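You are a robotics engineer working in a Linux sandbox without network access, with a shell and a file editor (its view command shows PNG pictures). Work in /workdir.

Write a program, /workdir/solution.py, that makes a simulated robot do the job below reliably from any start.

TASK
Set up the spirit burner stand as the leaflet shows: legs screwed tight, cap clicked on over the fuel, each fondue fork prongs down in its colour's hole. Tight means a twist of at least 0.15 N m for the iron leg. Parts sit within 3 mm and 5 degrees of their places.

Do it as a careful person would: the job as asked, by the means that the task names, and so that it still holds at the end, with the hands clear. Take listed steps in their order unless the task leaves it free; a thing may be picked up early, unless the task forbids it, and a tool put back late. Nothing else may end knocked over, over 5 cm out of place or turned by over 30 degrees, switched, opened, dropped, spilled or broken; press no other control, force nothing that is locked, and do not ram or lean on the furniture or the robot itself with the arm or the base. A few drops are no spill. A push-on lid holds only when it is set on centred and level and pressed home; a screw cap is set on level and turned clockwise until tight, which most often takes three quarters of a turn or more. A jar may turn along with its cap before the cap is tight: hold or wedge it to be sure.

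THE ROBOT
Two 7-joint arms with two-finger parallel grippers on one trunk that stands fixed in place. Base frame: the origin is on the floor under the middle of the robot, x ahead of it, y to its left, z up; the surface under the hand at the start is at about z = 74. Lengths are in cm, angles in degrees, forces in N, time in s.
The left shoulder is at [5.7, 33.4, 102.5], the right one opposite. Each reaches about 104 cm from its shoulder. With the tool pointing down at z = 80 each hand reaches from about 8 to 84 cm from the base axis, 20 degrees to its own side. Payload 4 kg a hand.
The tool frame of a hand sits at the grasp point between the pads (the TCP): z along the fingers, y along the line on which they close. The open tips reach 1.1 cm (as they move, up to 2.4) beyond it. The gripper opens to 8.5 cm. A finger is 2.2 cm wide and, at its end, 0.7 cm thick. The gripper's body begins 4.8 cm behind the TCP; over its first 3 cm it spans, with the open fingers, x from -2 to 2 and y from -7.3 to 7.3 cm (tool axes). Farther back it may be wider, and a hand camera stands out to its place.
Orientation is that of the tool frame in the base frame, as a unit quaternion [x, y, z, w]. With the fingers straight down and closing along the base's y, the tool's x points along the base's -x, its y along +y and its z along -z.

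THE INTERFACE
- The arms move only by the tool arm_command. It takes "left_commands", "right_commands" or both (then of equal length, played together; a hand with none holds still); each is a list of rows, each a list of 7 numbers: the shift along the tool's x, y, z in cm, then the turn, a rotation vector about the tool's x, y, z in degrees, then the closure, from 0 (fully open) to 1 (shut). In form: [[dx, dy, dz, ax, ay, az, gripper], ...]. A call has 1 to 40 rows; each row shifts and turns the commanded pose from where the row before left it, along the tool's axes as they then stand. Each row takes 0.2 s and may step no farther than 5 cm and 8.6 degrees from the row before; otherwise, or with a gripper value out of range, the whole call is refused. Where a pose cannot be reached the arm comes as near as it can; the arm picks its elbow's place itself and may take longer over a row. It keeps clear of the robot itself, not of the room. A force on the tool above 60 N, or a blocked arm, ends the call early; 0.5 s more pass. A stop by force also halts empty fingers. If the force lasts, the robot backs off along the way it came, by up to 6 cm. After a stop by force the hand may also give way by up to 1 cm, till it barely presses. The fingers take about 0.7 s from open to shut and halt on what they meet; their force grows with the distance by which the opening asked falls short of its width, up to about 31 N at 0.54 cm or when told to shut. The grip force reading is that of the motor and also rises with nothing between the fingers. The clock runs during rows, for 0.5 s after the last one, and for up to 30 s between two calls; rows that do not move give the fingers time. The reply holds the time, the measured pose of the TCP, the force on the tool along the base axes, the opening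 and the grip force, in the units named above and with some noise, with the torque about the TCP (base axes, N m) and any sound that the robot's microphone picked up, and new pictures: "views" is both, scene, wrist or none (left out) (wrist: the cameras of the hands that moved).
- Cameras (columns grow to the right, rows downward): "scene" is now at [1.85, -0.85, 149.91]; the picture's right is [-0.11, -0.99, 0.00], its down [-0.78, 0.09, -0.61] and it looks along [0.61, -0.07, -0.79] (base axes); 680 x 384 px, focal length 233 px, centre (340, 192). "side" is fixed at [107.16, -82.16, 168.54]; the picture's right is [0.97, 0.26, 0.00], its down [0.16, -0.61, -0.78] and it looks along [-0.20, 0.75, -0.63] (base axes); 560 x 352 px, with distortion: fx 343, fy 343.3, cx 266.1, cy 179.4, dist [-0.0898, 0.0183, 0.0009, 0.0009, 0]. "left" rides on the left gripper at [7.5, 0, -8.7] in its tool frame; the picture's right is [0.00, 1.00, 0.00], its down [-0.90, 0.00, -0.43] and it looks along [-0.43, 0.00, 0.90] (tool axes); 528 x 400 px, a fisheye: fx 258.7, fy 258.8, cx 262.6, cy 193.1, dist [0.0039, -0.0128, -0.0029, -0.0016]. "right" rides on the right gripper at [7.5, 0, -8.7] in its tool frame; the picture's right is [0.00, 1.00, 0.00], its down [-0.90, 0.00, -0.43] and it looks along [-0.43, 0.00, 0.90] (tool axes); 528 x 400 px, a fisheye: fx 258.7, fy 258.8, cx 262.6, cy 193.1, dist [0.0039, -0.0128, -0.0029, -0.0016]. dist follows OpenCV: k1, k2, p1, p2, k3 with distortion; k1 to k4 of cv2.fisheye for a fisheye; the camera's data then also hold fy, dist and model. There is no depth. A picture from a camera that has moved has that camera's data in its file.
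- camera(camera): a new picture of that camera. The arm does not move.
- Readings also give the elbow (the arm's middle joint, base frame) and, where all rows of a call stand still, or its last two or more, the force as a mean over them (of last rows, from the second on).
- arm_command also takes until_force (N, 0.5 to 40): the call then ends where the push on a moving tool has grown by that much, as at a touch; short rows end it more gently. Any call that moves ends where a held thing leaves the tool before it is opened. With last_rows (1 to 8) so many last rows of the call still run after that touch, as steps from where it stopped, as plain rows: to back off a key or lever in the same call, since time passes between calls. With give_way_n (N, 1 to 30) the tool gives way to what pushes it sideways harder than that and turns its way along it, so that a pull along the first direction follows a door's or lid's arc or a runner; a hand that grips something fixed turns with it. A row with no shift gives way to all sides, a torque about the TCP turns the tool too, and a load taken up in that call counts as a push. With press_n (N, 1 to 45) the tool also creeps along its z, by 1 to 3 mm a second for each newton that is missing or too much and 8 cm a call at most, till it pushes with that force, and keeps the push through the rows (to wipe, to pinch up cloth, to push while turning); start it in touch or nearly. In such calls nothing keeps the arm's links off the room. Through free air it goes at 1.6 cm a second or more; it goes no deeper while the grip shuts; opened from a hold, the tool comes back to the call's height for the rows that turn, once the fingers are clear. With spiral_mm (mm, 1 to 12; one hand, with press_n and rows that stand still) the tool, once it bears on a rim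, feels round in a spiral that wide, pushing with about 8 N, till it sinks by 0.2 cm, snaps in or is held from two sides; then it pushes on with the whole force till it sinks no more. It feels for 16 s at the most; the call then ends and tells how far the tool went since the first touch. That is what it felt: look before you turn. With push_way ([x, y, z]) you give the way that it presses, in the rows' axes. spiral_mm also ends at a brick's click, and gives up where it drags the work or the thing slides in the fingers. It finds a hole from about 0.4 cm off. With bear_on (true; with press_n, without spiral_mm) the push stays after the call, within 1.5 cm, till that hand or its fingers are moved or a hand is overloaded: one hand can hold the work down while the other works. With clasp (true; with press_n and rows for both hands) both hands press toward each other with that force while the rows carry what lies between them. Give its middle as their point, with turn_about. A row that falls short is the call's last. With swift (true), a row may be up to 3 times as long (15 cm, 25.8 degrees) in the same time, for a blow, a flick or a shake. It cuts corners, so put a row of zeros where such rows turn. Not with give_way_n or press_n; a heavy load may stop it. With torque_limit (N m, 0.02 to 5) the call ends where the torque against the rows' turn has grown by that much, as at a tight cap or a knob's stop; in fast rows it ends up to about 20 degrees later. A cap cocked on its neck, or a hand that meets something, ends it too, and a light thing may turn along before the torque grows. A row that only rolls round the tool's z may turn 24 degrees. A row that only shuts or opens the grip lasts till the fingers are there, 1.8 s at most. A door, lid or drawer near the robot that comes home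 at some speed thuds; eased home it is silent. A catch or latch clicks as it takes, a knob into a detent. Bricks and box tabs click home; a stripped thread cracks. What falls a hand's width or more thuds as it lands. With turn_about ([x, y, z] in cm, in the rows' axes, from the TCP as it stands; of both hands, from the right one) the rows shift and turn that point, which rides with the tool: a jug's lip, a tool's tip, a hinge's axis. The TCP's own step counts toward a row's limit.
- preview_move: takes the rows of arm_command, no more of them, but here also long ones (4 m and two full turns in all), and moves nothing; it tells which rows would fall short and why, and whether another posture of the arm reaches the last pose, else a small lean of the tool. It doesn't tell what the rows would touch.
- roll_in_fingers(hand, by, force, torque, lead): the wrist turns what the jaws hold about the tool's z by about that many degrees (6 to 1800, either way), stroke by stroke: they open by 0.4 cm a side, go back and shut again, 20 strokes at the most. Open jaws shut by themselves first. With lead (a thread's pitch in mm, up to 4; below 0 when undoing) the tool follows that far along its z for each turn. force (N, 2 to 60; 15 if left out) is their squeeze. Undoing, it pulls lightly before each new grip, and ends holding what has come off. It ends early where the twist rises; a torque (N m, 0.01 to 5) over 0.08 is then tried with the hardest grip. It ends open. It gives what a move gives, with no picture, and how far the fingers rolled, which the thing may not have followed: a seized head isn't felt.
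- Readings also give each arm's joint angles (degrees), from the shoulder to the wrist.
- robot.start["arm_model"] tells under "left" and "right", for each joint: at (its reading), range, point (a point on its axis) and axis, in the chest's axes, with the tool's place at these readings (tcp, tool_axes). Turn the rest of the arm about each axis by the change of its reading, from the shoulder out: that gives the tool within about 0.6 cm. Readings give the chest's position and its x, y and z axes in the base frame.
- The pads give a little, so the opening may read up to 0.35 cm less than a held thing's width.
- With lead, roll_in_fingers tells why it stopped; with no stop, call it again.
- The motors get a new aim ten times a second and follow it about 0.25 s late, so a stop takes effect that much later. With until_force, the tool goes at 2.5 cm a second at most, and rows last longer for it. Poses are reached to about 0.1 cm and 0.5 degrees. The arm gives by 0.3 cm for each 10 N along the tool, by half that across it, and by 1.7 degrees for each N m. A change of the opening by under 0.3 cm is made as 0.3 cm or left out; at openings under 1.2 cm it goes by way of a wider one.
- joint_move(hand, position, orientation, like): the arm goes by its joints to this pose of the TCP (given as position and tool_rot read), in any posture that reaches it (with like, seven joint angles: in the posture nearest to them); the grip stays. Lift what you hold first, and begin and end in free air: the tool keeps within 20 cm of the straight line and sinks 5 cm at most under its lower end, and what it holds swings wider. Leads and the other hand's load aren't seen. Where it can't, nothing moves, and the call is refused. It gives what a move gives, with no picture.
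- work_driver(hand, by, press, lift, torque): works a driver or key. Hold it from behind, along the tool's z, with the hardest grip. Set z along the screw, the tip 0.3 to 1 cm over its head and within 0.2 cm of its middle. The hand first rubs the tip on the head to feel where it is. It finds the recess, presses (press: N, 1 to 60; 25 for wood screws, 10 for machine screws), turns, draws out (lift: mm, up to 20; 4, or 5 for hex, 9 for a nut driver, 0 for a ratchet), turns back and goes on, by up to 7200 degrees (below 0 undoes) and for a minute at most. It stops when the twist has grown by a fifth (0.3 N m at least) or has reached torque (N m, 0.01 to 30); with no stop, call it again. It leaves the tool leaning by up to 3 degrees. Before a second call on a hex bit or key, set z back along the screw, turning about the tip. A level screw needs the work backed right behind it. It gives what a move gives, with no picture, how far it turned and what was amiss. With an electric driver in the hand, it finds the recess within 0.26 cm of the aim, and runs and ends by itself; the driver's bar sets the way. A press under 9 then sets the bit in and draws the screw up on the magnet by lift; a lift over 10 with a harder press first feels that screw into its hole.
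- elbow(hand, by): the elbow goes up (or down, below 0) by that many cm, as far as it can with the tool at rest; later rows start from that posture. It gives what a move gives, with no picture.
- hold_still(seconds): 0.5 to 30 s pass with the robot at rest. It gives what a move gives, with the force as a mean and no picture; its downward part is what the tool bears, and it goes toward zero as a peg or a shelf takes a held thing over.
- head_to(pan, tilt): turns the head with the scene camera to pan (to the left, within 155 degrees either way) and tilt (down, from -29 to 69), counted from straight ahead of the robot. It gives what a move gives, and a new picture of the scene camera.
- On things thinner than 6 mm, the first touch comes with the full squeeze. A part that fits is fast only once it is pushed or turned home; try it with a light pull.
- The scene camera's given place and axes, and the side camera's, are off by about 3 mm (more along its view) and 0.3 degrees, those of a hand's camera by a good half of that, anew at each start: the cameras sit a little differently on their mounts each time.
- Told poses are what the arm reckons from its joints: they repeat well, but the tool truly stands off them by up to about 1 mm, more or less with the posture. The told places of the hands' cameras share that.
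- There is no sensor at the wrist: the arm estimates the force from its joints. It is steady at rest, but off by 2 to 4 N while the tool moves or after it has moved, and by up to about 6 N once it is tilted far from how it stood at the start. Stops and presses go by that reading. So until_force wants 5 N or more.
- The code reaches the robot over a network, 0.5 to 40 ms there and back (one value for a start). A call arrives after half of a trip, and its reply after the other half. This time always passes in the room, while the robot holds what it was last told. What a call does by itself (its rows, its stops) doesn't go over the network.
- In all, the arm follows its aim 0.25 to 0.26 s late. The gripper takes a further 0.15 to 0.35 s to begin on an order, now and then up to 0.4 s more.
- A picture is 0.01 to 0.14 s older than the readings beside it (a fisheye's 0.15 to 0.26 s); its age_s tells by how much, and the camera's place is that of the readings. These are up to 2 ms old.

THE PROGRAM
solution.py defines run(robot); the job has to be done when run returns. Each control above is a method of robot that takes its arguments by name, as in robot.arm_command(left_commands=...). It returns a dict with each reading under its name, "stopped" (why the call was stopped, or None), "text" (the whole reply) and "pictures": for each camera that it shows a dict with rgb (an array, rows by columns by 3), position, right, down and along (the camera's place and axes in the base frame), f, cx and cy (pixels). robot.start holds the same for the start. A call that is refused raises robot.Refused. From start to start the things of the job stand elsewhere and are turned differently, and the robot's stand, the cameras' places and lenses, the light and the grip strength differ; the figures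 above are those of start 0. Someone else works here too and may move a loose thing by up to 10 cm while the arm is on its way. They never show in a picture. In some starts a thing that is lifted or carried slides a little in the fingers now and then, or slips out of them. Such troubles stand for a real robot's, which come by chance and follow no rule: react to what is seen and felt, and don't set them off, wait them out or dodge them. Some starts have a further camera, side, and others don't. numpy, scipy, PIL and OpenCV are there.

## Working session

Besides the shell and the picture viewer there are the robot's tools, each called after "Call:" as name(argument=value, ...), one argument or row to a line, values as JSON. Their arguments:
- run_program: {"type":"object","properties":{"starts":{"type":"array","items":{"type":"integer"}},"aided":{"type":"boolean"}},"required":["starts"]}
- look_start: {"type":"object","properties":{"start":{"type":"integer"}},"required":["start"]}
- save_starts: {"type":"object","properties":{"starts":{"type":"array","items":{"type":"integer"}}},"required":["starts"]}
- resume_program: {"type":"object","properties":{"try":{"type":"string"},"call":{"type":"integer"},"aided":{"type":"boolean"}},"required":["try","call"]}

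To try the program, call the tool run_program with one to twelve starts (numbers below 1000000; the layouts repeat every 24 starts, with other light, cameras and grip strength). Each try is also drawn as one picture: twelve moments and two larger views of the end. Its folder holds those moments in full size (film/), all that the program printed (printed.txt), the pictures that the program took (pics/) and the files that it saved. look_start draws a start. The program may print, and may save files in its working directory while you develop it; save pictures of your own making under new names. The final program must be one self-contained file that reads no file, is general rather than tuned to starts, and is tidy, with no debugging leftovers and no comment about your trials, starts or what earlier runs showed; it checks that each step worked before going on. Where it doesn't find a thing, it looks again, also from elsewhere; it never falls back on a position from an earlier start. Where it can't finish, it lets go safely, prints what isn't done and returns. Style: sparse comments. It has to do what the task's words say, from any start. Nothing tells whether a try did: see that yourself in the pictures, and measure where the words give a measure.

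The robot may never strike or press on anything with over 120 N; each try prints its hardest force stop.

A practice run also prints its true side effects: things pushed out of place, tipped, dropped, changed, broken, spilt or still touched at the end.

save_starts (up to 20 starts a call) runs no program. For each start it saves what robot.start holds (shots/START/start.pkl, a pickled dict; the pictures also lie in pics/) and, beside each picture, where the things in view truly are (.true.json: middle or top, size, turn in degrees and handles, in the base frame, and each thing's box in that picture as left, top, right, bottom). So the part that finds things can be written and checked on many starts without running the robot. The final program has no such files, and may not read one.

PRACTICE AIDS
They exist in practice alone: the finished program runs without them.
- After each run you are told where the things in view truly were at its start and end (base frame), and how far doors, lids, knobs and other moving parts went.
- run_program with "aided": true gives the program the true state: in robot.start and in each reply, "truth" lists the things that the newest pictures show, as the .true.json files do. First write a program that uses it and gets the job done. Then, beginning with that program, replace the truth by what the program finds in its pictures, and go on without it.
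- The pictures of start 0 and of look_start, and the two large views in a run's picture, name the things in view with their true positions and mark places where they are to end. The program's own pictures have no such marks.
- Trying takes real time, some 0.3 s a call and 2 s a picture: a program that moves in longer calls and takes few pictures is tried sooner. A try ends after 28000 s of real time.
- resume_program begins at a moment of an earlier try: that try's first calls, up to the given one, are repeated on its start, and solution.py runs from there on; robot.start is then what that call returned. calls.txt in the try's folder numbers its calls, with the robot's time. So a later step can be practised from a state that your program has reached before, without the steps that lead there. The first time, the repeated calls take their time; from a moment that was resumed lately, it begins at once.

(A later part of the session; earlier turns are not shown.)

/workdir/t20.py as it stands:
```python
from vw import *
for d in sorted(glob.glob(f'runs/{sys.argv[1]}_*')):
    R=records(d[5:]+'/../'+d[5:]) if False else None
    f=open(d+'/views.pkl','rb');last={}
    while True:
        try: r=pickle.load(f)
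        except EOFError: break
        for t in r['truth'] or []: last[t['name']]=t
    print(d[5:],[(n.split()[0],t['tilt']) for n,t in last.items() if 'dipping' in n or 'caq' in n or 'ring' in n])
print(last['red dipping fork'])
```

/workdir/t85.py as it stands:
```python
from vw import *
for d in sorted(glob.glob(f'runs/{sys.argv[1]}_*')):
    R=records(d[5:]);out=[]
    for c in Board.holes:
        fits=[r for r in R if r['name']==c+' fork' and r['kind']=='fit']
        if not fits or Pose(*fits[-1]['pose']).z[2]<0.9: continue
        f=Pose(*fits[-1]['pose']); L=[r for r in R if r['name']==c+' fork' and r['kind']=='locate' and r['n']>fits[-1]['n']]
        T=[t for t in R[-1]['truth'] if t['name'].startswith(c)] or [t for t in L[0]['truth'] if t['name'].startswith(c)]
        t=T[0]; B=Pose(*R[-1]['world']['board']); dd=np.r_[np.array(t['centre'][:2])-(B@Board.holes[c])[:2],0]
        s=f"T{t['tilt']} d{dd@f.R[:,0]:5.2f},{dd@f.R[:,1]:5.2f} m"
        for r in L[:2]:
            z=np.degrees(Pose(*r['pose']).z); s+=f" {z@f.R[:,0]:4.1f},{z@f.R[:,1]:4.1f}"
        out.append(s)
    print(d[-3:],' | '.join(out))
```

Call:
run_program(
  starts=[169,171,180,181,182,183,184,185,186,187,188,189],
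  aided=true,
)

```text
start 169: the program ran to its end; ended at 1668 s after 911 calls; force stops 0; side effects: none; picture: runs/053_start169/film.png
truly, at the start (base frame, cm): fondue board middle [58.1, -3.5, 77.5], turned -175.0 degrees; burner cup middle [50.7, 19.5, 75.2], turned 121.0 degrees; fuel tin middle [51.6, 28.1, 75.4], turned -75.0 degrees; pot ring middle [71.3, -48.2, 74.7], turned 60.0 degrees; small caquelon middle [40.2, -45.2, 77.4], turned -90.0 degrees; red dipping fork middle [68.8, 16.6, 76.1], turned 88.0 degrees; yellow dipping fork middle [68.9, 20.8, 76.1], turned 88.0 degrees; green dipping fork middle [69.1, 25.0, 76.1], turned 88.0 degrees; blue dipping fork middle [69.3, 29.2, 76.1], turned 88.0 degrees; iron leg middle [80.1, -8.3, 75.3], turned -12.0 degrees; iron leg middle [73.1, -30.0, 75.3], turned -171.0 degrees; iron leg middle [54.1, -51.4, 75.3], turned -11.0 degrees; burner cap middle [39.9, 30.8, 75.1], turned 67.0 degrees; leaflet middle [31.1, -9.5, 87.3], turned 90.0 degrees
truly, at the end (base frame, cm): fondue board middle [57.8, -3.8, 77.5], turned -174.0 degrees; burner cup middle [61.6, -3.4, 77.2], turned 110.0 degrees; fuel tin middle [61.7, -3.5, 77.8], turned -82.0 degrees; pot ring middle [61.6, -3.4, 85.3], turned 66.0 degrees; small caquelon middle [63.8, -0.5, 88.9], turned 56.0 degrees; red dipping fork middle [46.3, 0.5, 87.0], turned -24.0 degrees; yellow dipping fork middle [47.2, -2.3, 87.0], turned 156.0 degrees; green dipping fork middle [47.9, -6.5, 87.0], turned 126.0 degrees; blue dipping fork middle [48.4, -11.0, 87.0], turned 81.0 degrees; iron leg middle [55.7, -0.8, 80.7], turned -89.0 degrees; iron leg middle [66.8, 0.3, 80.7], turned -91.0 degrees; iron leg middle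 [62.2, -9.8, 80.7], turned -79.0 degrees; burner cap middle [61.6, -3.4, 78.5], turned 53.0 degrees
end 1668 s, cpu 89 s, calls 911

start 171: the program ran to its end; ended at 1397 s after 730 calls; force stops 0; side effects: none; picture: runs/053_start171/film.png
truly, at the start (base frame, cm): fondue board middle [56.3, 2.9, 77.5], turned 8.0 degrees; burner cup middle [78.4, -37.2, 75.2], turned 92.0 degrees; fuel tin middle [79.6, -16.5, 75.4], turned 102.0 degrees; pot ring middle [58.3, 41.0, 74.7], turned -94.0 degrees; small caquelon middle [81.6, 40.7, 77.4], turned -45.0 degrees; red dipping fork middle [53.4, -14.6, 76.1], turned -81.0 degrees; yellow dipping fork middle [54.0, -18.8, 76.1], turned -81.0 degrees; green dipping fork middle [54.7, -22.9, 76.1], turned -81.0 degrees; blue dipping fork middle [55.4, -27.1, 76.1], turned -81.0 degrees; iron leg middle [45.1, 19.1, 75.3], turned 104.0 degrees; iron leg middle [38.7, 22.7, 75.3], turned -70.0 degrees; iron leg middle [57.3, 21.3, 75.3], turned 48.0 degrees; burner cap middle [58.7, -43.9, 75.1], turned -179.0 degrees; fork rest middle [52.4, -21.2, 75.0], turned -81.0 degrees
truly, at the end (base frame, cm): fondue board middle [56.3, 3.0, 77.5], turned 8.0 degrees; burner cup middle [52.6, 2.5, 77.2], turned 175.0 degrees; fuel tin middle [52.7, 2.5, 77.8], turned -174.0 degrees; pot ring middle [52.6, 2.6, 85.3], turned -113.0 degrees; small caquelon middle [50.6, -0.3, 88.9], turned -122.0 degrees; red dipping fork middle [68.2, -1.3, 87.0], turned 113.0 degrees; yellow dipping fork middle [67.5, 2.0, 87.0], turned 37.0 degrees; green dipping fork middle [66.9, 6.0, 87.0], turned 38.0 degrees; blue dipping fork middle [65.9, 9.9, 87.0], turned -22.0 degrees; iron leg middle [51.7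, 8.9, 80.7], turned -77.0 degrees; iron leg middle [47.5, -1.4, 80.7], turned 53.0 degrees; iron leg middle [58.5, 0.1, 80.7], turned 42.0 degrees; burner cap middle [52.6, 2.5, 78.5], turned -141.0 degrees
end 1397 s, cpu 64 s, calls 730

start 180: the program ran to its end; ended at 1718 s after 931 calls; force stops 0; side effects: none; picture: runs/053_start180/film.png
truly, at the start (base frame, cm): fondue board middle [61.3, 0.4, 77.5], turned 173.0 degrees; burner cup middle [48.8, 16.7, 75.2], turned -164.0 degrees; fuel tin middle [49.0, 25.7, 75.4], turned 101.0 degrees; pot ring middle [64.5, -40.6, 74.7], turned 89.0 degrees; small caquelon middle [37.7, -41.1, 77.4], turned 103.0 degrees; red dipping fork middle [70.6, 21.6, 76.1], turned 84.0 degrees; yellow dipping fork middle [71.1, 25.8, 76.1], turned 84.0 degrees; green dipping fork middle [71.6, 29.9, 76.1], turned 84.0 degrees; blue dipping fork middle [72.0, 34.1, 76.1], turned 84.0 degrees; iron leg middle [89.7, -21.3, 75.3], turned -4.0 degrees; iron leg middle [72.9, -20.7, 75.3], turned 138.0 degrees; iron leg middle [54.8, -17.5, 75.3], turned -105.0 degrees; burner cap middle [37.9, 24.9, 75.1], turned -122.0 degrees; leaflet middle [31.1, -4.5, 87.3], turned 90.0 degrees; fork rest middle [73.3, 27.6, 75.0], turned 84.0 degrees
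truly, at the end (base frame, cm): fondue board middle [57.6, 1.5, 77.5], turned 172.0 degrees; burner cup middle [61.4, 0.9, 77.2], turned -174.0 degrees; fuel tin middle [61.3, 0.8, 77.8], turned 96.0 degrees; pot ring middle [61.3, 0.9, 85.3], turned 172.0 degrees; small caquelon middle [63.9, 3.1, 88.9], turned 42.0 degrees; red dipping fork middle [47.5, 8.5, 87.0], turned -39.0 degrees; yellow dipping fork middle [47.7, 5.4, 87.0], turned 127.0 degrees; green dipping fork middle [47.0, 1.5, 87.0], turned 142.0 degrees; blue dipping fork middle [46.6, -2.5, 87.0], turned 127.0 degrees; iron leg middle [56.3, 4.9, 80.7], turned -76.0 degrees; iron leg middle [67.2, 3.3, 80.7], turned -36.0 degrees; iron leg middle [60.4, -5.4, 80.7], turned -83.0 degrees; burner cap middle [61.4, 0.9, 78.5], turned -146.0 degrees
141 s: the burner cup has moved
end 1718 s, cpu 95 s, calls 931

start 181: the program ran to its end; ended at 1686 s after 940 calls; force stops 0; side effects: none; picture: runs/053_start181/film.png
truly, at the start (base frame, cm): fondue board middle [62.5, -0.9, 77.5], turned 87.0 degrees; burner cup middle [41.2, 29.8, 75.2], turned 167.0 degrees; fuel tin middle [75.5, 40.8, 75.4], turned -117.0 degrees; pot ring middle [79.4, -40.6, 74.7], turned -67.0 degrees; small caquelon middle [41.5, -39.5, 77.4], turned 84.0 degrees; red dipping fork middle [68.3, 17.7, 76.1], turned 89.0 degrees; yellow dipping fork middle [68.4, 21.9, 76.1], turned 89.0 degrees; green dipping fork middle [68.4, 26.1, 76.1], turned 89.0 degrees; blue dipping fork middle [68.5, 30.3, 76.1], turned 89.0 degrees; iron leg middle [85.6, -4.9, 75.3], turned -52.0 degrees; iron leg middle [75.1, -24.1, 75.3], turned -135.0 degrees; iron leg middle [56.9, -24.0, 75.3], turned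 -12.0 degrees; burner cap middle [46.2, -2.2, 75.1], turned -125.0 degrees; leaflet middle [31.1, -4.5, 87.3], turned 90.0 degrees; fork rest middle [70.4, 24.0, 75.0], turned 89.0 degrees
truly, at the end (base frame, cm): fondue board middle [62.5, -1.0, 77.5], turned 87.0 degrees; burner cup middle [62.3, -4.8, 77.2], turned 149.0 degrees; fuel tin middle [62.3, -4.9, 77.8], turned -165.0 degrees; pot ring middle [62.3, -4.8, 85.3], turned -34.0 degrees; small caquelon middle [64.9, -7.2, 88.9], turned -44.0 degrees; red dipping fork middle [69.2, 8.8, 87.0], turned 12.0 degrees; yellow dipping fork middle [65.5, 9.8, 87.0], turned 116.0 degrees; green dipping fork middle [61.6, 10.1, 87.0], turned 117.0 degrees; blue dipping fork middle [57.6, 10.3, 87.0], turned 117.0 degrees; iron leg middle [55.9, -4.4, 80.7], turned -87.0 degrees; iron leg middle [65.2, -10.4, 80.7], turned -76.0 degrees; iron leg middle [65.8, 0.6, 80.7], turned -71.0 degrees; burner cap middle [62.3, -4.8, 78.5], turned -147.0 degrees
end 1686 s, cpu 83 s, calls 940

start 182: the program ran to its end; ended at 1493 s after 814 calls; force stops 0; side effects: none; picture: runs/053_start182/film.png
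truly, at the start (base frame, cm): fondue board middle [52.4, 1.9, 77.5], turned -82.0 degrees; burner cup middle [74.9, -7.6, 75.2], turned -117.0 degrees; fuel tin middle [71.6, -20.1, 75.4], turned -73.0 degrees; pot ring middle [47.4, 36.9, 74.7], turned -154.0 degrees; small caquelon middle [83.0, 41.2, 77.4], turned -87.0 degrees; red dipping fork middle [55.6, -18.4, 76.1], turned -99.0 degrees; yellow dipping fork middle [55.0, -22.5, 76.1], turned -99.0 degrees; green dipping fork middle [54.3, -26.7, 76.1], turned -99.0 degrees; blue dipping fork middle [53.7, -30.8, 76.1], turned -99.0 degrees; iron leg middle [39.2, 21.9, 75.3], turned -29.0 degrees; iron leg middle [67.9, 13.9, 75.3], turned -102.0 degrees; iron leg middle [70.5, 3.4, 75.3], turned 25.0 degrees; burner cap middle [79.6, -33.4, 75.1], turned -138.0 degrees; fork rest middle [52.7, -24.3, 75.0], turned -99.0 degrees
truly, at the end (base frame, cm): fondue board middle [52.3, 1.9, 77.5], turned -82.0 degrees; burner cup middle [51.8, 5.7, 77.2], turned -126.0 degrees; fuel tin middle [51.7, 5.6, 77.8], turned -50.0 degrees; pot ring middle [51.8, 5.6, 85.3], turned -82.0 degrees; small caquelon middle [48.9, 7.4, 88.9], turned 148.0 degrees; red dipping fork middle [48.5, -9.8, 87.0], turned 70.0 degrees; yellow dipping fork middle [51.4, -9.5, 87.0], turned -37.0 degrees; green dipping fork middle [55.6, -9.0, 87.0], turned -22.0 degrees; blue dipping fork middle [59.6, -8.4, 87.0], turned -7.0 degrees; iron leg middle [47.9, 10.7, 80.7], turned 59.0 degrees; iron leg middle [58.1, 6.5, 80.7], turned -97.0 degrees; iron leg middle [49.4, -0.3, 80.7], turned 63.0 degrees; burner cap middle [51.8, 5.7, 78.5], turned -39.0 degrees
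end 1493 s, cpu 52 s, calls 814

start 183: the program ran to its end; ended at 1421 s after 749 calls; force stops 0; side effects: none; picture: runs/053_start183/film.png
truly, at the start (base frame, cm): fondue board middle [45.9, 2.6, 77.5], turned -60.0 degrees; burner cup middle [66.1, -11.6, 75.2], turned -178.0 degrees; fuel tin middle [74.9, -32.2, 75.4], turned -68.0 degrees; pot ring middle [48.4, 41.8, 74.7], turned 84.0 degrees; small caquelon middle [77.1, 43.2, 77.4], turned -70.0 degrees; red dipping fork middle [60.6, -19.5, 76.1], turned -98.0 degrees; yellow dipping fork middle [60.0, -23.6, 76.1], turned -98.0 degrees; green dipping fork middle [59.3, -27.8, 76.1], turned -98.0 degrees; blue dipping fork middle [58.7, -31.9, 76.1], turned -98.0 degrees; iron leg middle [79.1, 21.6, 75.3], turned 84.0 degrees; iron leg middle [38.8, 25.7, 75.3], turned -100.0 degrees; iron leg middle [49.1, 26.2, 75.3], turned 164.0 degrees; burner cap middle [53.4, -40.4, 75.1], turned 176.0 degrees; fork rest middle [57.7, -25.4, 75.0], turned -98.0 degrees
truly, at the end (base frame, cm): fondue board middle [45.5, 2.9, 77.5], turned -60.0 degrees; burner cup middle [43.7, 6.2, 77.2], turned -147.0 degrees; fuel tin middle [43.8, 6.2, 77.8], turned -10.0 degrees; pot ring middle [43.7, 6.2, 85.3], turned 60.0 degrees; small caquelon middle [40.0, 6.8, 88.9], turned 170.0 degrees; red dipping fork middle [45.3, -10.1, 87.0], turned -30.0 degrees; yellow dipping fork middle [48.9, -7.9, 87.0], turned -31.0 degrees; green dipping fork middle [52.4, -5.9, 87.0], turned -31.0 degrees; blue dipping fork middle [56.1, -3.9, 87.0], turned -15.0 degrees; iron leg middle [43.7, -0.3, 80.7], turned 77.0 degrees; iron leg middle [38.1, 9.3, 80.7], turned 32.0 degrees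; iron leg middle [49.2, 9.4, 80.7], turned 152.0 degrees; burner cap middle [43.7, 6.2, 78.5], turned -134.0 degrees
160 s: the fuel tin is not where it was
end 1421 s, cpu 46 s, calls 749

start 184: the program ran to its end; ended at 1760 s after 948 calls; force stops 0; side effects: none; picture: runs/053_start184/film.png
truly, at the start (base frame, cm): fondue board middle [53.1, 0.7, 77.5], turned 97.0 degrees; burner cup middle [70.5, -10.1, 75.2], turned -39.0 degrees; fuel tin middle [83.6, -29.1, 75.4], turned -75.0 degrees; pot ring middle [45.7, 43.9, 74.7], turned 41.0 degrees; small caquelon middle [80.5, 40.0, 77.4], turned 173.0 degrees; red dipping fork middle [58.9, -19.0, 76.1], turned -86.0 degrees; yellow dipping fork middle [59.1, -23.2, 76.1], turned -86.0 degrees; green dipping fork middle [59.4, -27.3, 76.1], turned -86.0 degrees; blue dipping fork middle [59.6, -31.5, 76.1], turned -86.0 degrees; iron leg middle [57.0, 21.2, 75.3], turned 59.0 degrees; iron leg middle [71.3, 5.6, 75.3], turned 168.0 degrees; iron leg middle [39.0, 22.0, 75.3], turned 129.0 degrees; burner cap middle [77.9, -42.5, 75.1], turned 26.0 degrees; fork rest middle [57.3, -25.4, 75.0], turned -86.0 degrees
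truly, at the end (base frame, cm): fondue board middle [53.1, 0.6, 77.5], turned 97.0 degrees; burner cup middle [53.6, -3.1, 77.2], turned -14.0 degrees; fuel tin middle [53.6, -3.0, 77.8], turned 38.0 degrees; pot ring middle [53.5, -3.2, 85.3], turned -143.0 degrees; small caquelon middle [56.4, -5.2, 88.9], turned -35.0 degrees; red dipping fork middle [58.3, 12.4, 87.0], turned 125.0 degrees; yellow dipping fork middle [54.4, 11.9, 87.0], turned 127.0 degrees; green dipping fork middle [50.4, 11.4, 87.0], turned 127.0 degrees; blue dipping fork middle [73.5, -32.1, 74.5], turned -179.0 degrees; iron leg middle [56.0, 2.8, 80.7], turned 68.0 degrees; iron leg middle [57.3, -8.2, 80.7], turned 36.0 degrees; iron leg middle [47.2, -3.8, 80.7], turned 73.0 degrees; burner cap middle [53.6, -3.1, 78.5], turned 123.0 degrees
563 s: the leg 2 slipped out of the fingers
1391 s: the blue fork slipped out of the fingers
1434 s: the blue fork has moved
1478 s: the fingers missed the blue fork
1524 s: the blue fork has moved
1561 s: the blue fork has moved
1621 s: the blue fork slipped out of the fingers
1713 s: the blue fork slipped out of the fingers
1751 s: the blue fork slipped out of the fingers
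Not done: fit the blue fork; check the stand
end 1760 s, cpu 115 s, calls 948

start 185: the program ran to its end; ended at 1822 s after 989 calls; force stops 0; side effects: none; picture: runs/053_start185/film.png
truly, at the start (base frame, cm): fondue board middle [64.5, -9.2, 77.5], turned 90.0 degrees; burner cup middle [52.2, 36.8, 75.2], turned -118.0 degrees; fuel tin middle [70.1, 33.5, 75.4], turned 107.0 degrees; pot ring middle [65.3, -33.2, 74.7], turned -177.0 degrees; small caquelon middle [48.9, -40.1, 77.4], turned -90.0 degrees; red dipping fork middle [69.0, 12.9, 76.1], turned 87.0 degrees; yellow dipping fork middle [69.2, 17.1, 76.1], turned 87.0 degrees; green dipping fork middle [69.4, 21.3, 76.1], turned 87.0 degrees; blue dipping fork middle [69.6, 25.5, 76.1], turned 87.0 degrees; iron leg middle [81.3, 3.4, 75.3], turned 74.0 degrees; iron leg middle [83.3, -26.5, 75.3], turned -59.0 degrees; iron leg middle [50.0, -12.6, 75.3], turned 78.0 degrees; burner cap middle [29.6, 22.8, 75.1], turned -19.0 degrees; leaflet middle [35.7, -3.9, 87.3], turned 87.0 degrees
truly, at the end (base frame, cm): fondue board middle [64.0, -9.8, 77.5], turned 89.0 degrees; burner cup middle [63.9, -13.6, 77.2], turned -60.0 degrees; fuel tin middle [63.9, -13.6, 77.8], turned 122.0 degrees; pot ring middle [64.0, -13.6, 85.3], turned -151.0 degrees; small caquelon middle [66.6, -15.8, 88.9], turned -41.0 degrees; red dipping fork middle [70.6, 0.2, 87.0], turned 13.0 degrees; yellow dipping fork middle [66.9, 1.2, 87.0], turned 118.0 degrees; green dipping fork middle [62.8, 1.2, 87.0], turned 119.0 degrees; blue dipping fork middle [58.3, 0.5, 87.0], turned -1.0 degrees; iron leg middle [67.0, -19.2, 80.7], turned 58.0 degrees; iron leg middle [67.3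, -8.1, 80.7], turned 76.0 degrees; iron leg middle [57.5, -13.4, 80.7], turned 118.0 degrees; burner cap middle [63.9, -13.6, 78.5], turned -38.0 degrees
970 s: the leg 3 slipped out of the fingers
end 1822 s, cpu 72 s, calls 989

start 186: the program ran to its end; ended at 2601 s after 1452 calls; force stops 0; side effects: none; picture: runs/053_start186/film.png
truly, at the start (base frame, cm): fondue board middle [53.8, -2.4, 77.5], turned 128.0 degrees; burner cup middle [74.8, -45.2, 75.2], turned -95.0 degrees; fuel tin middle [87.6, -35.7, 75.4], turned -123.0 degrees; pot ring middle [57.3, 39.5, 74.7], turned 27.0 degrees; small caquelon middle [83.0, 40.4, 77.4], turned -19.0 degrees; red dipping fork middle [65.8, -23.1, 76.1], turned -89.0 degrees; yellow dipping fork middle [65.9, -27.3, 76.1], turned -89.0 degrees; green dipping fork middle [66.0, -31.5, 76.1], turned -89.0 degrees; blue dipping fork middle [66.0, -35.7, 76.1], turned -89.0 degrees; iron leg middle [76.3, 17.4, 75.3], turned 109.0 degrees; iron leg middle [61.0, 18.9, 75.3], turned -168.0 degrees; iron leg middle [76.8, -4.0, 75.3], turned 35.0 degrees; burner cap middle [63.3, -43.5, 75.1], turned 65.0 degrees; fork rest middle [63.9, -29.4, 75.0], turned -89.0 degrees
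truly, at the end (base frame, cm): fondue board middle [53.8, -2.4, 77.5], turned 128.0 degrees; burner cup middle [56.1, -5.3, 77.2], turned -39.0 degrees; fuel tin middle [56.0, -5.3, 77.8], turned -40.0 degrees; pot ring middle [56.1, -5.4, 85.3], turned 128.0 degrees; small caquelon middle [59.7, -5.6, 88.9], turned -2.0 degrees; red dipping fork middle [51.9, 9.0, 87.0], turned -23.0 degrees; yellow dipping fork middle [49.4, 7.4, 87.0], turned 98.0 degrees; green dipping fork middle [45.9, 5.4, 87.0], turned 157.0 degrees; blue dipping fork middle [42.4, 3.1, 87.0], turned -172.0 degrees; iron leg middle [51.1, -9.3, 80.7], turned 71.0 degrees; iron leg middle [55.3, 1.0, 80.7], turned -109.0 degrees; iron leg middle [62.1, -7.8, 80.7], turned 98.0 degrees; burner cap middle [56.1, -5.3, 78.5], turned 103.0 degrees
155 s: the fuel tin is not where it was
1208 s: the pot ring does not go into its place
1378 s: the pot ring does not go into its place
1538 s: the pot ring does not go into its place
1697 s: the pot ring does not go into its place
1862 s: the pot ring does not go into its place
2007 s: the pot ring does not go into its place
2062 s: the pot ring slipped out of the fingers
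end 2600 s, cpu 84 s, calls 1452

start 187: the program ran to its end; ended at 1725 s after 936 calls; force stops 0; side effects: none; picture: runs/053_start187/film.png
truly, at the start (base frame, cm): fondue board middle [61.6, -3.3, 77.5], turned 39.0 degrees; burner cup middle [48.4, 19.5, 75.2], turned -145.0 degrees; fuel tin middle [48.0, 30.5, 75.4], turned 8.0 degrees; pot ring middle [76.7, -44.7, 74.7], turned -46.0 degrees; small caquelon middle [50.1, -41.6, 77.4], turned 81.0 degrees; red dipping fork middle [67.3, 21.4, 76.1], turned 78.0 degrees; yellow dipping fork middle [68.2, 25.5, 76.1], turned 78.0 degrees; green dipping fork middle [69.0, 29.6, 76.1], turned 78.0 degrees; blue dipping fork middle [69.8, 33.7, 76.1], turned 78.0 degrees; iron leg middle [84.1, -10.3, 75.3], turned 33.0 degrees; iron leg middle [69.6, -25.3, 75.3], turned -44.0 degrees; iron leg middle [51.4, -23.6, 78.7], turned 77.0 degrees; burner cap middle [38.4, 26.8, 75.1], turned -165.0 degrees; fork rest middle [70.5, 27.1, 75.0], turned 78.0 degrees; leaflet middle [33.2, -3.5, 87.3], turned 91.0 degrees
truly, at the end (base frame, cm): fondue board middle [61.2, -3.4, 77.5], turned 38.0 degrees; burner cup middle [58.2, -5.6, 77.2], turned -148.0 degrees; fuel tin middle [58.1, -5.6, 77.8], turned -9.0 degrees; pot ring middle [58.2, -5.7, 85.3], turned 38.0 degrees; small caquelon middle [58.0, -9.2, 88.9], turned -92.0 degrees; red dipping fork middle [73.5, -2.1, 87.0], turned 8.0 degrees; yellow dipping fork middle [71.0, 1.0, 87.0], turned 8.0 degrees; green dipping fork middle [68.6, 4.2, 87.0], turned 8.0 degrees; blue dipping fork middle [66.1, 7.4, 87.0], turned 8.0 degrees; iron leg middle [55.8, -11.6, 80.7], turned 87.0 degrees; iron leg middle [54.3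, -0.6, 80.7], turned 105.0 degrees; iron leg middle [64.6, -4.8, 80.7], turned 87.0 degrees; burner cap middle [58.2, -5.6, 78.5], turned 174.0 degrees
578 s: the leg 2 slipped out of the fingers
end 1725 s, cpu 64 s, calls 936

start 188: the program ran to its end; ended at 1552 s after 812 calls; force stops 0; side effects: none; picture: runs/053_start188/film.png
truly, at the start (base frame, cm): fondue board middle [53.6, -7.4, 77.5], turned -41.0 degrees; burner cup middle [73.7, -49.6, 75.2], turned -74.0 degrees; fuel tin middle [71.9, -41.9, 75.4], turned 115.0 degrees; pot ring middle [61.5, 35.0, 74.7], turned -112.0 degrees; small caquelon middle [85.4, 29.9, 77.4], turned 86.0 degrees; red dipping fork middle [55.1, -29.1, 76.1], turned -89.0 degrees; yellow dipping fork middle [55.2, -33.3, 76.1], turned -89.0 degrees; green dipping fork middle [55.2, -37.5, 76.1], turned -89.0 degrees; blue dipping fork middle [55.2, -41.7, 76.1], turned -89.0 degrees; iron leg middle [56.6, 17.3, 75.3], turned 142.0 degrees; iron leg middle [42.7, 20.1, 75.3], turned 105.0 degrees; iron leg middle [69.6, 19.7, 75.3], turned 162.0 degrees; burner cap middle [76.0, -31.6, 75.1], turned -129.0 degrees; fork rest middle [53.2, -35.4, 75.0], turned -89.0 degrees
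truly, at the end (base frame, cm): fondue board middle [53.6, -7.4, 77.5], turned -41.0 degrees; burner cup middle [50.8, -4.9, 77.2], turned -22.0 degrees; fuel tin middle [50.7, -4.9, 77.8], turned 168.0 degrees; pot ring middle [50.7, -4.8, 85.3], turned -161.0 degrees; small caquelon middle [47.3, -5.3, 88.9], turned -172.0 degrees; red dipping fork middle [58.3, -18.9, 87.0], turned 94.0 degrees; yellow dipping fork middle [60.1, -16.6, 87.0], turned -11.0 degrees; green dipping fork middle [63.5, -13.4, 87.0], turned 48.0 degrees; blue dipping fork middle [65.9, -10.4, 87.0], turned 34.0 degrees; iron leg middle [44.5, -3.6, 80.7], turned 84.0 degrees; iron leg middle [55.0, -0.1, 80.7], turned 85.0 degrees; iron leg middle [52.8, -10.9, 80.7], turned 83.0 degrees; burner cap middle [50.8, -4.9, 78.5], turned -91.0 degrees; fork rest middle [53.2, -35.4, 75.0], turned -89.0 degrees
end 1552 s, cpu 115 s, calls 811

start 189: the program ran to its end; ended at 1499 s after 812 calls; force stops 0; side effects: none; picture: runs/053_start189/film.png
truly, at the start (base frame, cm): fondue board middle [54.8, -5.7, 77.5], turned 172.0 degrees; burner cup middle [81.1, -11.9, 75.2], turned 136.0 degrees; fuel tin middle [83.7, -32.5, 75.4], turned -163.0 degrees; pot ring middle [54.0, 41.5, 74.7], turned -31.0 degrees; small caquelon middle [83.2, 36.3, 77.4], turned -102.0 degrees; red dipping fork middle [68.2, -22.9, 76.1], turned -90.0 degrees; yellow dipping fork middle [68.2, -27.1, 76.1], turned -90.0 degrees; green dipping fork middle [68.2, -31.3, 76.1], turned -90.0 degrees; blue dipping fork middle [68.2, -35.5, 76.1], turned -90.0 degrees; iron leg middle [62.0, 17.1, 75.3], turned 161.0 degrees; iron leg middle [44.9, 16.7, 75.3], turned 170.0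 degrees; iron leg middle [75.2, 14.3, 75.3], turned -107.0 degrees; burner cap middle [60.3, -46.5, 75.1], turned -41.0 degrees; fork rest middle [66.2, -29.2, 75.0], turned -90.0 degrees
truly, at the end (base frame, cm): fondue board middle [54.7, -5.6, 77.5], turned 173.0 degrees; burner cup middle [58.5, -6.0, 77.2], turned -127.0 degrees; fuel tin middle [58.6, -6.0, 77.8], turned -53.0 degrees; pot ring middle [58.5, -6.0, 85.3], turned 53.0 degrees; small caquelon middle [61.1, -3.7, 88.9], turned 43.0 degrees; red dipping fork middle [45.3, 2.1, 87.0], turned 128.0 degrees; yellow dipping fork middle [44.7, -1.9, 87.0], turned 128.0 degrees; green dipping fork middle [44.4, -5.9, 87.0], turned 113.0 degrees; blue dipping fork middle [43.1, -9.5, 87.0], turned -157.0 degrees; iron leg middle [64.4, -3.6, 80.7], turned 173.0 degrees; iron leg middle [53.4, -2.2, 80.7], turned 142.0 degrees; iron leg middle [57.6, -12.4, 80.7], turned 144.0 degrees; burner cap middle [58.5, -6.0, 78.5], turned -8.0 degrees
804 s: the leg 3 has slid too far to be screwed in
end 1499 s, cpu 61 s, calls 812
```

```bash
cd /workdir && python t20.py 053 | cut -c1-130 | head -12; python t85.py 053 | cut -c1-200;  awk '/DONE green fork/{f=1} f' runs/053_start184/log.txt | grep -v "leaflet" | cut -c1-190 | head -75
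```

```text
053_start169 [('pot', 0), ('small', 0), ('red', 3), ('yellow', 3), ('green', 3), ('blue', 3)]
053_start171 [('pot', 0), ('small', 0), ('red', 2), ('yellow', 3), ('green', 2), ('blue', 2)]
053_start180 [('pot', 0), ('small', 0), ('red', 3), ('yellow', 3), ('green', 3), ('blue', 3)]
053_start181 [('pot', 0), ('small', 0), ('red', 3), ('yellow', 2), ('green', 2), ('blue', 2)]
053_start182 [('pot', 0), ('small', 0), ('red', 4), ('yellow', 4), ('green', 2), ('blue', 2)]
053_start183 [('pot', 0), ('small', 0), ('red', 4), ('yellow', 3), ('green', 2), ('blue', 3)]
053_start184 [('pot', 0), ('small', 0), ('red', 3), ('yellow', 4), ('green', 3), ('blue', 90)]
053_start185 [('pot', 0), ('small', 0), ('red', 3), ('yellow', 3), ('green', 2), ('blue', 3)]
053_start186 [('pot', 0), ('small', 0), ('red', 5), ('yellow', 2), ('green', 2), ('blue', 3)]
053_start187 [('pot', 0), ('small', 0), ('red', 3), ('yellow', 3), ('green', 3), ('blue', 3)]
053_start188 [('pot', 0), ('small', 0), ('red', 3), ('yellow', 3), ('green', 4), ('blue', 2)]
053_start189 [('pot', 0), ('small', 0), ('red', 3), ('yellow', 2), ('green', 3), ('blue', 3)]
169 T3 d 0.53,-0.01 m  2.8, 0.1  3.6,-0.6 | T3 d 0.75, 0.04 m  3.2,-1.1  3.2,-0.2 | T3 d 0.75, 0.06 m  2.8,-0.2  4.2, 0.8 | T3 d 0.67, 0.07 m  3.2,-0.3  2.7,-0.7
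171 T2 d 0.52, 0.01 m  2.8,-0.6  2.6, 0.1 | T3 d 0.55,-0.03 m  2.4, 0.5  3.7, 1.1 | T2 d 0.49,-0.05 m  1.7,-0.1  1.8,-0.1 | T2 d 0.52,-0.01 m  2.6,-0.9  2.4,-0.7
180 T3 d 0.55,-0.03 m  3.0, 0.4  3.7, 0.1 | T3 d 0.60, 0.11 m  2.5, 0.3  2.7,-0.8 | T3 d 0.58, 0.07 m  2.5, 0.3  3.0,-0.3 | T3 d 0.66, 0.08 m  2.8, 0.7  3.3,-2.3
181 T3 d 0.82, 0.15 m  2.6,-0.3  3.3,-1.1 | T2 d 0.54,-0.28 m  1.5, 0.3  0.1,-4.3 | T2 d 0.65,-0.27 m  2.6,-0.9  2.9, 0.0 | T2 d 0.62,-0.31 m  2.9,-0.3  3.0,-0.1
182 T4 d 0.69, 0.03 m  4.5, 0.7  4.5, 0.1 | T4 d 0.64,-0.03 m  3.3,-0.7  3.9,-0.4 | T2 d 0.57, 0.04 m  2.1, 0.3  3.4, 0.6 | T2 d 0.51,-0.08 m  1.5, 0.0  1.7,-0.6
183 T4 d 1.10, 0.09 m  4.1,-0.4  5.7, 0.6 | T3 d 0.86, 0.12 m  3.0, 0.3  4.3, 0.6 | T2 d 0.84, 0.15 m  2.0, 0.1  2.4,-0.2 | T3 d 0.79, 0.16 m  2.9, 0.2 -0.5,-4.8
184 T3 d 0.74, 0.03 m  2.4, 0.7 | T4 d 0.78,-0.03 m  3.5,-0.2 | T3 d 0.75,-0.03 m  2.8,-0.1
185 T3 d 0.74, 0.23 m  2.4, 0.6  4.1,-0.5 | T3 d 0.71,-0.14 m  3.3, 0.2  3.4,-0.5 | T2 d 0.56,-0.20 m  1.8,-1.3  2.1,-0.5 | T3 d 0.72, 0.11 m  3.0,-0.4  3.0, 0.3
186 T5 d 0.65, 0.25 m  3.0, 1.2  5.7, 2.9 | T2 d 0.66, 0.06 m  5.0, 0.2  4.7, 0.6 | T2 d 0.67,-0.06 m  2.7,-0.1 -1.9,-3.6 | T3 d 0.74,-0.08 m  3.9, 0.3  4.3, 1.2
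187 T3 d 0.56, 0.04 m  2.7,-0.4  3.5,-0.4 | T3 d 0.61,-0.00 m  3.5,-0.1  3.7,-1.2 | T3 d 0.57, 0.06 m  2.7,-0.3  3.5,-1.1 | T3 d 0.52, 0.03 m  2.9,-0.1  3.7,-1.1
188 T3 d 0.62,-0.01 m  3.5, 0.3  3.7,-0.2 | T3 d 0.72,-0.07 m  3.0,-0.5  4.6, 1.7 | T4 d 0.75,-0.00 m  3.8, 0.6  4.0,-0.5 | T2 d 0.60,-0.02 m  2.3, 0.0  4.0,-0.4
189 T3 d 0.49, 0.08 m  2.5, 0.9  3.0,-0.2 | T2 d 0.40, 0.11 m  2.8,-0.7  3.7,-1.0 | T3 d 0.55, 0.10 m  2.6, 0.8  2.0, 1.2 | T3 d 0.74, 0.04 m  3.2, 0.1  3.8, 0.9
[1351s c714] DONE green fork [14.54  2.04  2.06] -60.0 lean 3.0
[1358s c718] survey unsure: [] missing: []
[1358s c718] grasp blue fork left cost 4.0 tilt 45 to [45.81 10.5  76.05]
[1375s c725]   locate blue fork True 0.93/153 at [ 53.21 -31.95  76.1 ] by [ 0.   -0.09 -0.  ] 0.4deg
[1378s c728]   locate blue fork True 0.96/129 at [ 53.18 -31.96  76.1 ] by [-0.03 -0.01  0.  ] 0.4deg
[1381s c731]   locate blue fork True 0.84/101 at [ 53.21 -31.99  76.1 ] by [ 0.03 -0.03 -0.  ] 0.2deg
[1386s c736]   grasped 1.09
[1388s c739]     fit blue fork hand 0.90/61 [-0.09  0.   -0.  ] 0.0deg
[1391s c740]   heard thud joint_move
[1391s c740]   stopped joint_move stopped (left hand): the held thing left the tool; the commanded pose is now the measured one
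[1391s c740]   SWING the blue fork slipped out of the fingers [ 58.5  63.2 -31.   40.3  69.1  82.7 -45.9] [ 58.31  60.22 -30.    44.    68.54  83.37 -39.69] [ 51.82 -25.41  93.96] [ 51.35 -2
[1391s c740] !! 1391 s: the blue fork slipped out of the fingers
[1408s c749]   LANDED [('blue dipping fork', [61.1, -19.8, 75.9], 95)]
[1408s c749] survey unsure: [('blue fork', [56.0, -16.0])] missing: []
[1415s c754]   locate blue fork True 0.89/140 at [ 55.79 -16.16  74.55] by [-0.21 -0.01 -0.  ] 2.4deg
[1415s c754] grasp blue fork right cost 6.3 tilt 15 to [ 73.   -25.    74.55]
[1434s c759]   locate blue fork True 0.82/129 at [ 55.42 -16.07  76.55] by [-0.37  0.09  2.  ] 0.3deg
[1434s c759] !! 1434 s: the blue fork has moved
[1443s c765] survey unsure: [] missing: []
[1443s c765] grasp blue fork right cost 6.5 tilt 0 to [73.    1.   74.55]
[1465s c771]   locate blue fork True 0.76/152 at [ 55.82 -16.35  76.55] by [ 0.39 -0.28 -0.  ] 0.2deg
[1469s c774]   locate blue fork True 0.56/149 at [ 55.89 -16.4   76.55] by [ 0.07 -0.04  0.  ] 0.5deg
[1474s c777]   locate blue fork True 0.61/145 at [ 55.94 -16.47  76.55] by [ 0.05 -0.07  0.  ] 0.4deg
[1478s c782] !! 1478 s: the fingers missed the blue fork
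[1494s c789] survey unsure: [('blue fork', [56.0, -16.0])] missing: []
[1501s c794]   locate blue fork True 0.98/144 at [ 56.05 -15.99  74.55] by [ 0.11  0.47 -2.  ] 1.9deg
[1501s c794] grasp blue fork right cost 7.1 tilt 30 to [ 73.   -25.    74.55]
[1521s c800]   locate blue fork True 0.72/152 at [ 55.94 -16.11  74.55] by [-0.1  -0.12 -0.  ] 1.2deg
[1524s c803]   locate blue fork True 0.81/135 at [ 54.67 -15.32  74.55] by [-1.27  0.79 -0.  ] 0.8deg
[1524s c803] !! 1524 s: the blue fork has moved
[1540s c810] survey unsure: [] missing: []
[1540s c810] grasp blue fork right cost 7.4 tilt 15 to [67.   -7.   74.55]
[1557s c815]   locate blue fork True 0.71/111 at [ 54.55 -15.28  74.55] by [-0.13  0.04 -0.  ] 0.4deg
[1561s c818]   locate blue fork True 0.73/108 at [ 56.02 -16.15  76.1 ] by [ 1.48 -0.87  1.55] 0.2deg
[1561s c818] !! 1561 s: the blue fork has moved
[1570s c824] survey unsure: [] missing: []
[1570s c824] grasp blue fork right cost 7.1 tilt 0 to [73.    1.   74.55]
[1594s c830]   locate blue fork True 0.80/153 at [ 56.01 -16.14  76.1 ] by [-0.02  0.01 -0.  ] 0.3deg
[1597s c833]   locate blue fork True 0.71/149 at [ 55.95 -16.08  76.1 ] by [-0.06  0.06 -0.  ] 0.1deg
[1600s c836]   locate blue fork True 0.65/146 at [ 55.94 -16.08  76.1 ] by [-0.01  0.   -0.  ] 0.0deg
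[1605s c841]   grasped 1.09
[1607s c844]     fit blue fork hand 0.48/92 [-0.09  0.08  0.  ] 0.0deg
[1607s c844]     fit blue fork hand 0.46/91 [ 0.13 -0.05 -0.01] 0.1deg
[1607s c844]     fit blue fork hand 0.47/91 [ 0.82 -0.45 -0.01] 0.1deg
[1607s c844]     fit blue fork hand 0.24/62 [0.01 0.02 0.  ] 0.1deg
[1607s c844]     fit blue fork hand 0.38/66 [-0.15  0.11  0.  ] 0.0deg
[1607s c844]     fit blue fork hand 0.46/91 [-0.56  0.36 -0.01] 0.1deg
[1607s c844]     fit blue fork hand 0.31/90 [ 0.21 -0.14 -0.  ] 0.1deg
[1619s c851]     fit blue fork hand 0.34/92 [ 0.06  0.01 -0.  ] 0.0deg
[1619s c851]     fit blue fork hand 0.34/94 [ 0.01  0.01 -0.  ] 0.1deg
[1619s c851]     fit blue fork hand 0.34/94 [ 0.01  0.81 -0.  ] 0.1deg
[1619s c851]     fit blue fork hand 0.22/67 [ 0.14 -0.77 -0.  ] 0.4deg
[1619s c851]     fit blue fork hand 0.33/67 [ 0.16 -0.22 -0.  ] 0.4deg
[1619s c851]     fit blue fork hand 0.41/96 [ 0.13 -0.52 -0.  ] 0.4deg
[1619s c851]     fit blue fork hand 0.27/91 [-0.03  0.57 -0.  ] 0.0deg
[1621s c852] !! 1621 s: the blue fork slipped out of the fingers
[1632s c859] survey unsure: [('blue fork', [73.0, -17.0])] missing: []
[1640s c864]   locate blue fork True 0.92/153 at [ 73.2  -16.26  74.55] by [0.16 0.51 0.  ] 2.7deg
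[1640s c864] grasp blue fork right cost 6.4 tilt 0 to [73.   -8.   74.55]
[1654s c869]   locate blue fork True 0.96/153 at [ 73.19 -16.27  74.55] by [-0.01 -0.01 -0.  ] 0.2deg
[1657s c872]   locate blue fork True 0.98/149 at [ 73.19 -16.3   74.55] by [ 0.   -0.03 -0.  ] 0.1deg
[1660s c875]   locate blue fork True 0.94/146 at [ 73.16 -16.23  74.55] by [-0.02  0.07  0.  ] 0.2deg
[1665s c880]   grasped 1.09
[1667s c883]     fit blue fork hand 0.53/91 [-0.07 -0.08 -0.  ] 0.2deg
[1667s c883]     fit blue fork hand 0.69/89 [ 0.02 -0.08 -0.05] 0.8deg
[1667s c883]     fit blue fork hand 0.69/89 [ 0.02 -0.88 -0.05] 0.8deg
[1667s c883]     fit blue fork hand 0.57/61 [-0.06  0.02  0.  ] 0.2deg
[1667s c883]     fit blue fork hand 0.48/64 [-0.04  1.45  0.01] 0.3deg
[1667s c883]     fit blue fork hand 0.70/89 [ 0.02  0.72 -0.04] 0.8deg
[1667s c883]     fit blue fork hand 0.70/89 [ 0.02  1.51 -0.03] 0.8deg
[1680s c888]     fit blue fork hand 0.79/92 [-0.01 -0.1  -0.  ] 0.1deg
[1680s c888]     fit blue fork hand 0.79/92 [ 0.01 -0.11 -0.02] 0.3deg
[1687s c894]   LOWERED blue fork -0.00 off [ 0.03 -0.03] F [ 0.7 -2.6  2.3]
[1691s c898]   locate blue fork True 1.00/151 at [ 73.13 -25.38  74.55] by [ 0.13  0.12 -0.  ] 0.3deg
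[1691s c898] grasp blue fork right cost 3.5 tilt 45 to [45.81 10.5  76.05]
```

```bash
cd /workdir && awk '/DONE leg 3/{f=1} f' runs/053_start186/log.txt | grep -v "leaflet" | cut -c1-190 | head -50
```

```text
[1057s c513] DONE leg 3 [ 5.54 -3.2   2.  ] -60.0 lean 0.0
[1064s c517] survey unsure: [] missing: []
[1064s c517] grasp pot ring left cost 2.9 tilt 0 to [56.17 -5.39 84.5 ]
[1076s c522]   locate pot ring True 0.92/179 at [57.32 39.61 74.  ] by [-0.02 -0.01 -0.  ] 0.0deg
[1080s c525]   locate pot ring True 0.97/154 at [57.29 39.63 74.  ] by [-0.03  0.02 -0.  ] 0.1deg
[1083s c528]   locate pot ring True 0.91/138 at [57.26 39.61 74.  ] by [-0.03 -0.02  0.  ] 1.4deg
[1088s c533]   grasped 4.28
[1091s c536]     fit pot ring hand 0.89/123 [ 0.04 -0.09 -0.23] 1.0deg
[1098s c540]     fit pot ring hand 0.48/122 [ 0.05 -0.04  0.05] 0.7deg
[1098s c540]     fit pot ring hand 0.77/124 [-0.06 -0.01 -0.44] 1.8deg
[1098s c540]     fit board aim 0.97/119 [-0.    0.01 -0.  ] 0.1deg
[1101s c543]     fit pot ring hand 0.75/124 [-0.01  0.    0.01] 0.1deg
[1101s c543]     fit pot ring hand 0.76/123 [-0.01  0.01  0.01] 0.3deg
[1101s c543]     fit board aim 0.96/234 [ 0.    0.01 -0.  ] 0.0deg
[1107s c549]   LOWERED pot ring 1.00 off [-0.02 -0.04] F [-0.6  0.6 -4.3]
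[1124s c550]   spiral ['the left tool went since the first touch: [0.04, 0.3, -0.02]']
[1126s c553]     fit pot ring hand 0.69/124 [-0.    0.02  0.02] 0.3deg
[1126s c553]     fit pot ring hand 0.71/125 [0.   0.03 0.01] 0.6deg
[1126s c553]     fit pot ring hand 0.67/123 [-0.03  0.04  0.81] 0.4deg
[1126s c553]     fit pot ring hand 0.73/125 [-0.06  0.05  1.61] 0.6deg
[1126s c553]     fit pot ring hand 0.20/152 [ 0.24 -0.16 -0.45] 2.7deg
[1126s c553]     fit pot ring hand 0.71/127 [ 0.04  0.01 -0.78] 1.1deg
[1126s c553]     fit pot ring hand 0.70/127 [ 0.08 -0.01 -1.58] 2.1deg
[1126s c553]     fit board aim 0.97/115 [ 0.01 -0.01 -0.  ] 0.0deg
[1129s c556]     fit pot ring hand 0.74/124 [0. 0. 0.] 0.0deg
[1129s c556]     fit pot ring hand 0.74/123 [ 0.  0. -0.] 0.3deg
[1129s c556]     fit board aim 0.96/231 [ 0.   -0.01 -0.  ] 0.0deg
[1135s c562]   LOWERED pot ring 0.99 off [ 0.05 -0.04] F [-0.5  0.8 -4. ]
[1152s c563]   spiral ['the left tool went since the first touch: [0.07, 0.27, -0.01]']
[1154s c566]     fit pot ring hand 0.72/124 [-0.    0.01  0.01] 0.2deg
[1154s c566]     fit pot ring hand 0.73/127 [0.01 0.   0.  ] 0.6deg
[1154s c566]     fit board aim 0.98/117 [ 0. -0. -0.] 0.0deg
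[1157s c569]     fit pot ring hand 0.75/124 [ 0. -0. -0.] 0.1deg
[1157s c569]     fit pot ring hand 0.75/123 [ 0. -0. -0.] 0.1deg
[1157s c569]     fit board aim 0.97/232 [ 0.    0.01 -0.  ] 0.0deg
[1163s c575]   LOWERED pot ring 0.98 off [ 0.04 -0.07] F [ 0.6  0.6 -3.3]
[1180s c576]   spiral ['the left tool went since the first touch: [0.12, 0.3, -0.01]']
[1182s c579]     fit pot ring hand 0.75/122 [-0.01  0.    0.01] 0.3deg
[1182s c579]     fit pot ring hand 0.72/126 [ 0. -0.  0.] 1.0deg
[1182s c579]     fit board aim 0.99/110 [-0.05  0.03  0.  ] 0.1deg
[1185s c582]     fit pot ring hand 0.73/122 [ 0.01  0.   -0.  ] 0.1deg
[1185s c582]     fit pot ring hand 0.73/122 [ 0.01 -0.   -0.  ] 0.2deg
[1185s c582]     fit board aim 0.97/228 [ 0.03 -0.01 -0.  ] 0.0deg
[1190s c588]   LOWERED pot ring 1.00 off [ 0.01 -0.05] F [ 0.1  0.9 -3.2]
[1208s c589]   spiral ['the left tool went since the first touch: [0.1, 0.33, -0.01]']
[1208s c590] !! 1208 s: the pot ring does not go into its place
[1212s c593]     fit pot ring hand 0.78/122 [0.   0.   0.01] 0.0deg
[1212s c593]     fit pot ring hand 0.75/126 [0.   0.   0.01] 0.1deg
[1220s c597]     fit pot ring hand 0.85/122 [ 0.01 -0.01 -0.01] 0.1deg
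[1227s c603]   LOWERED pot ring 0.06 off [ 0.11 -0.06] F [-0.3  0.8 -3.5]
```

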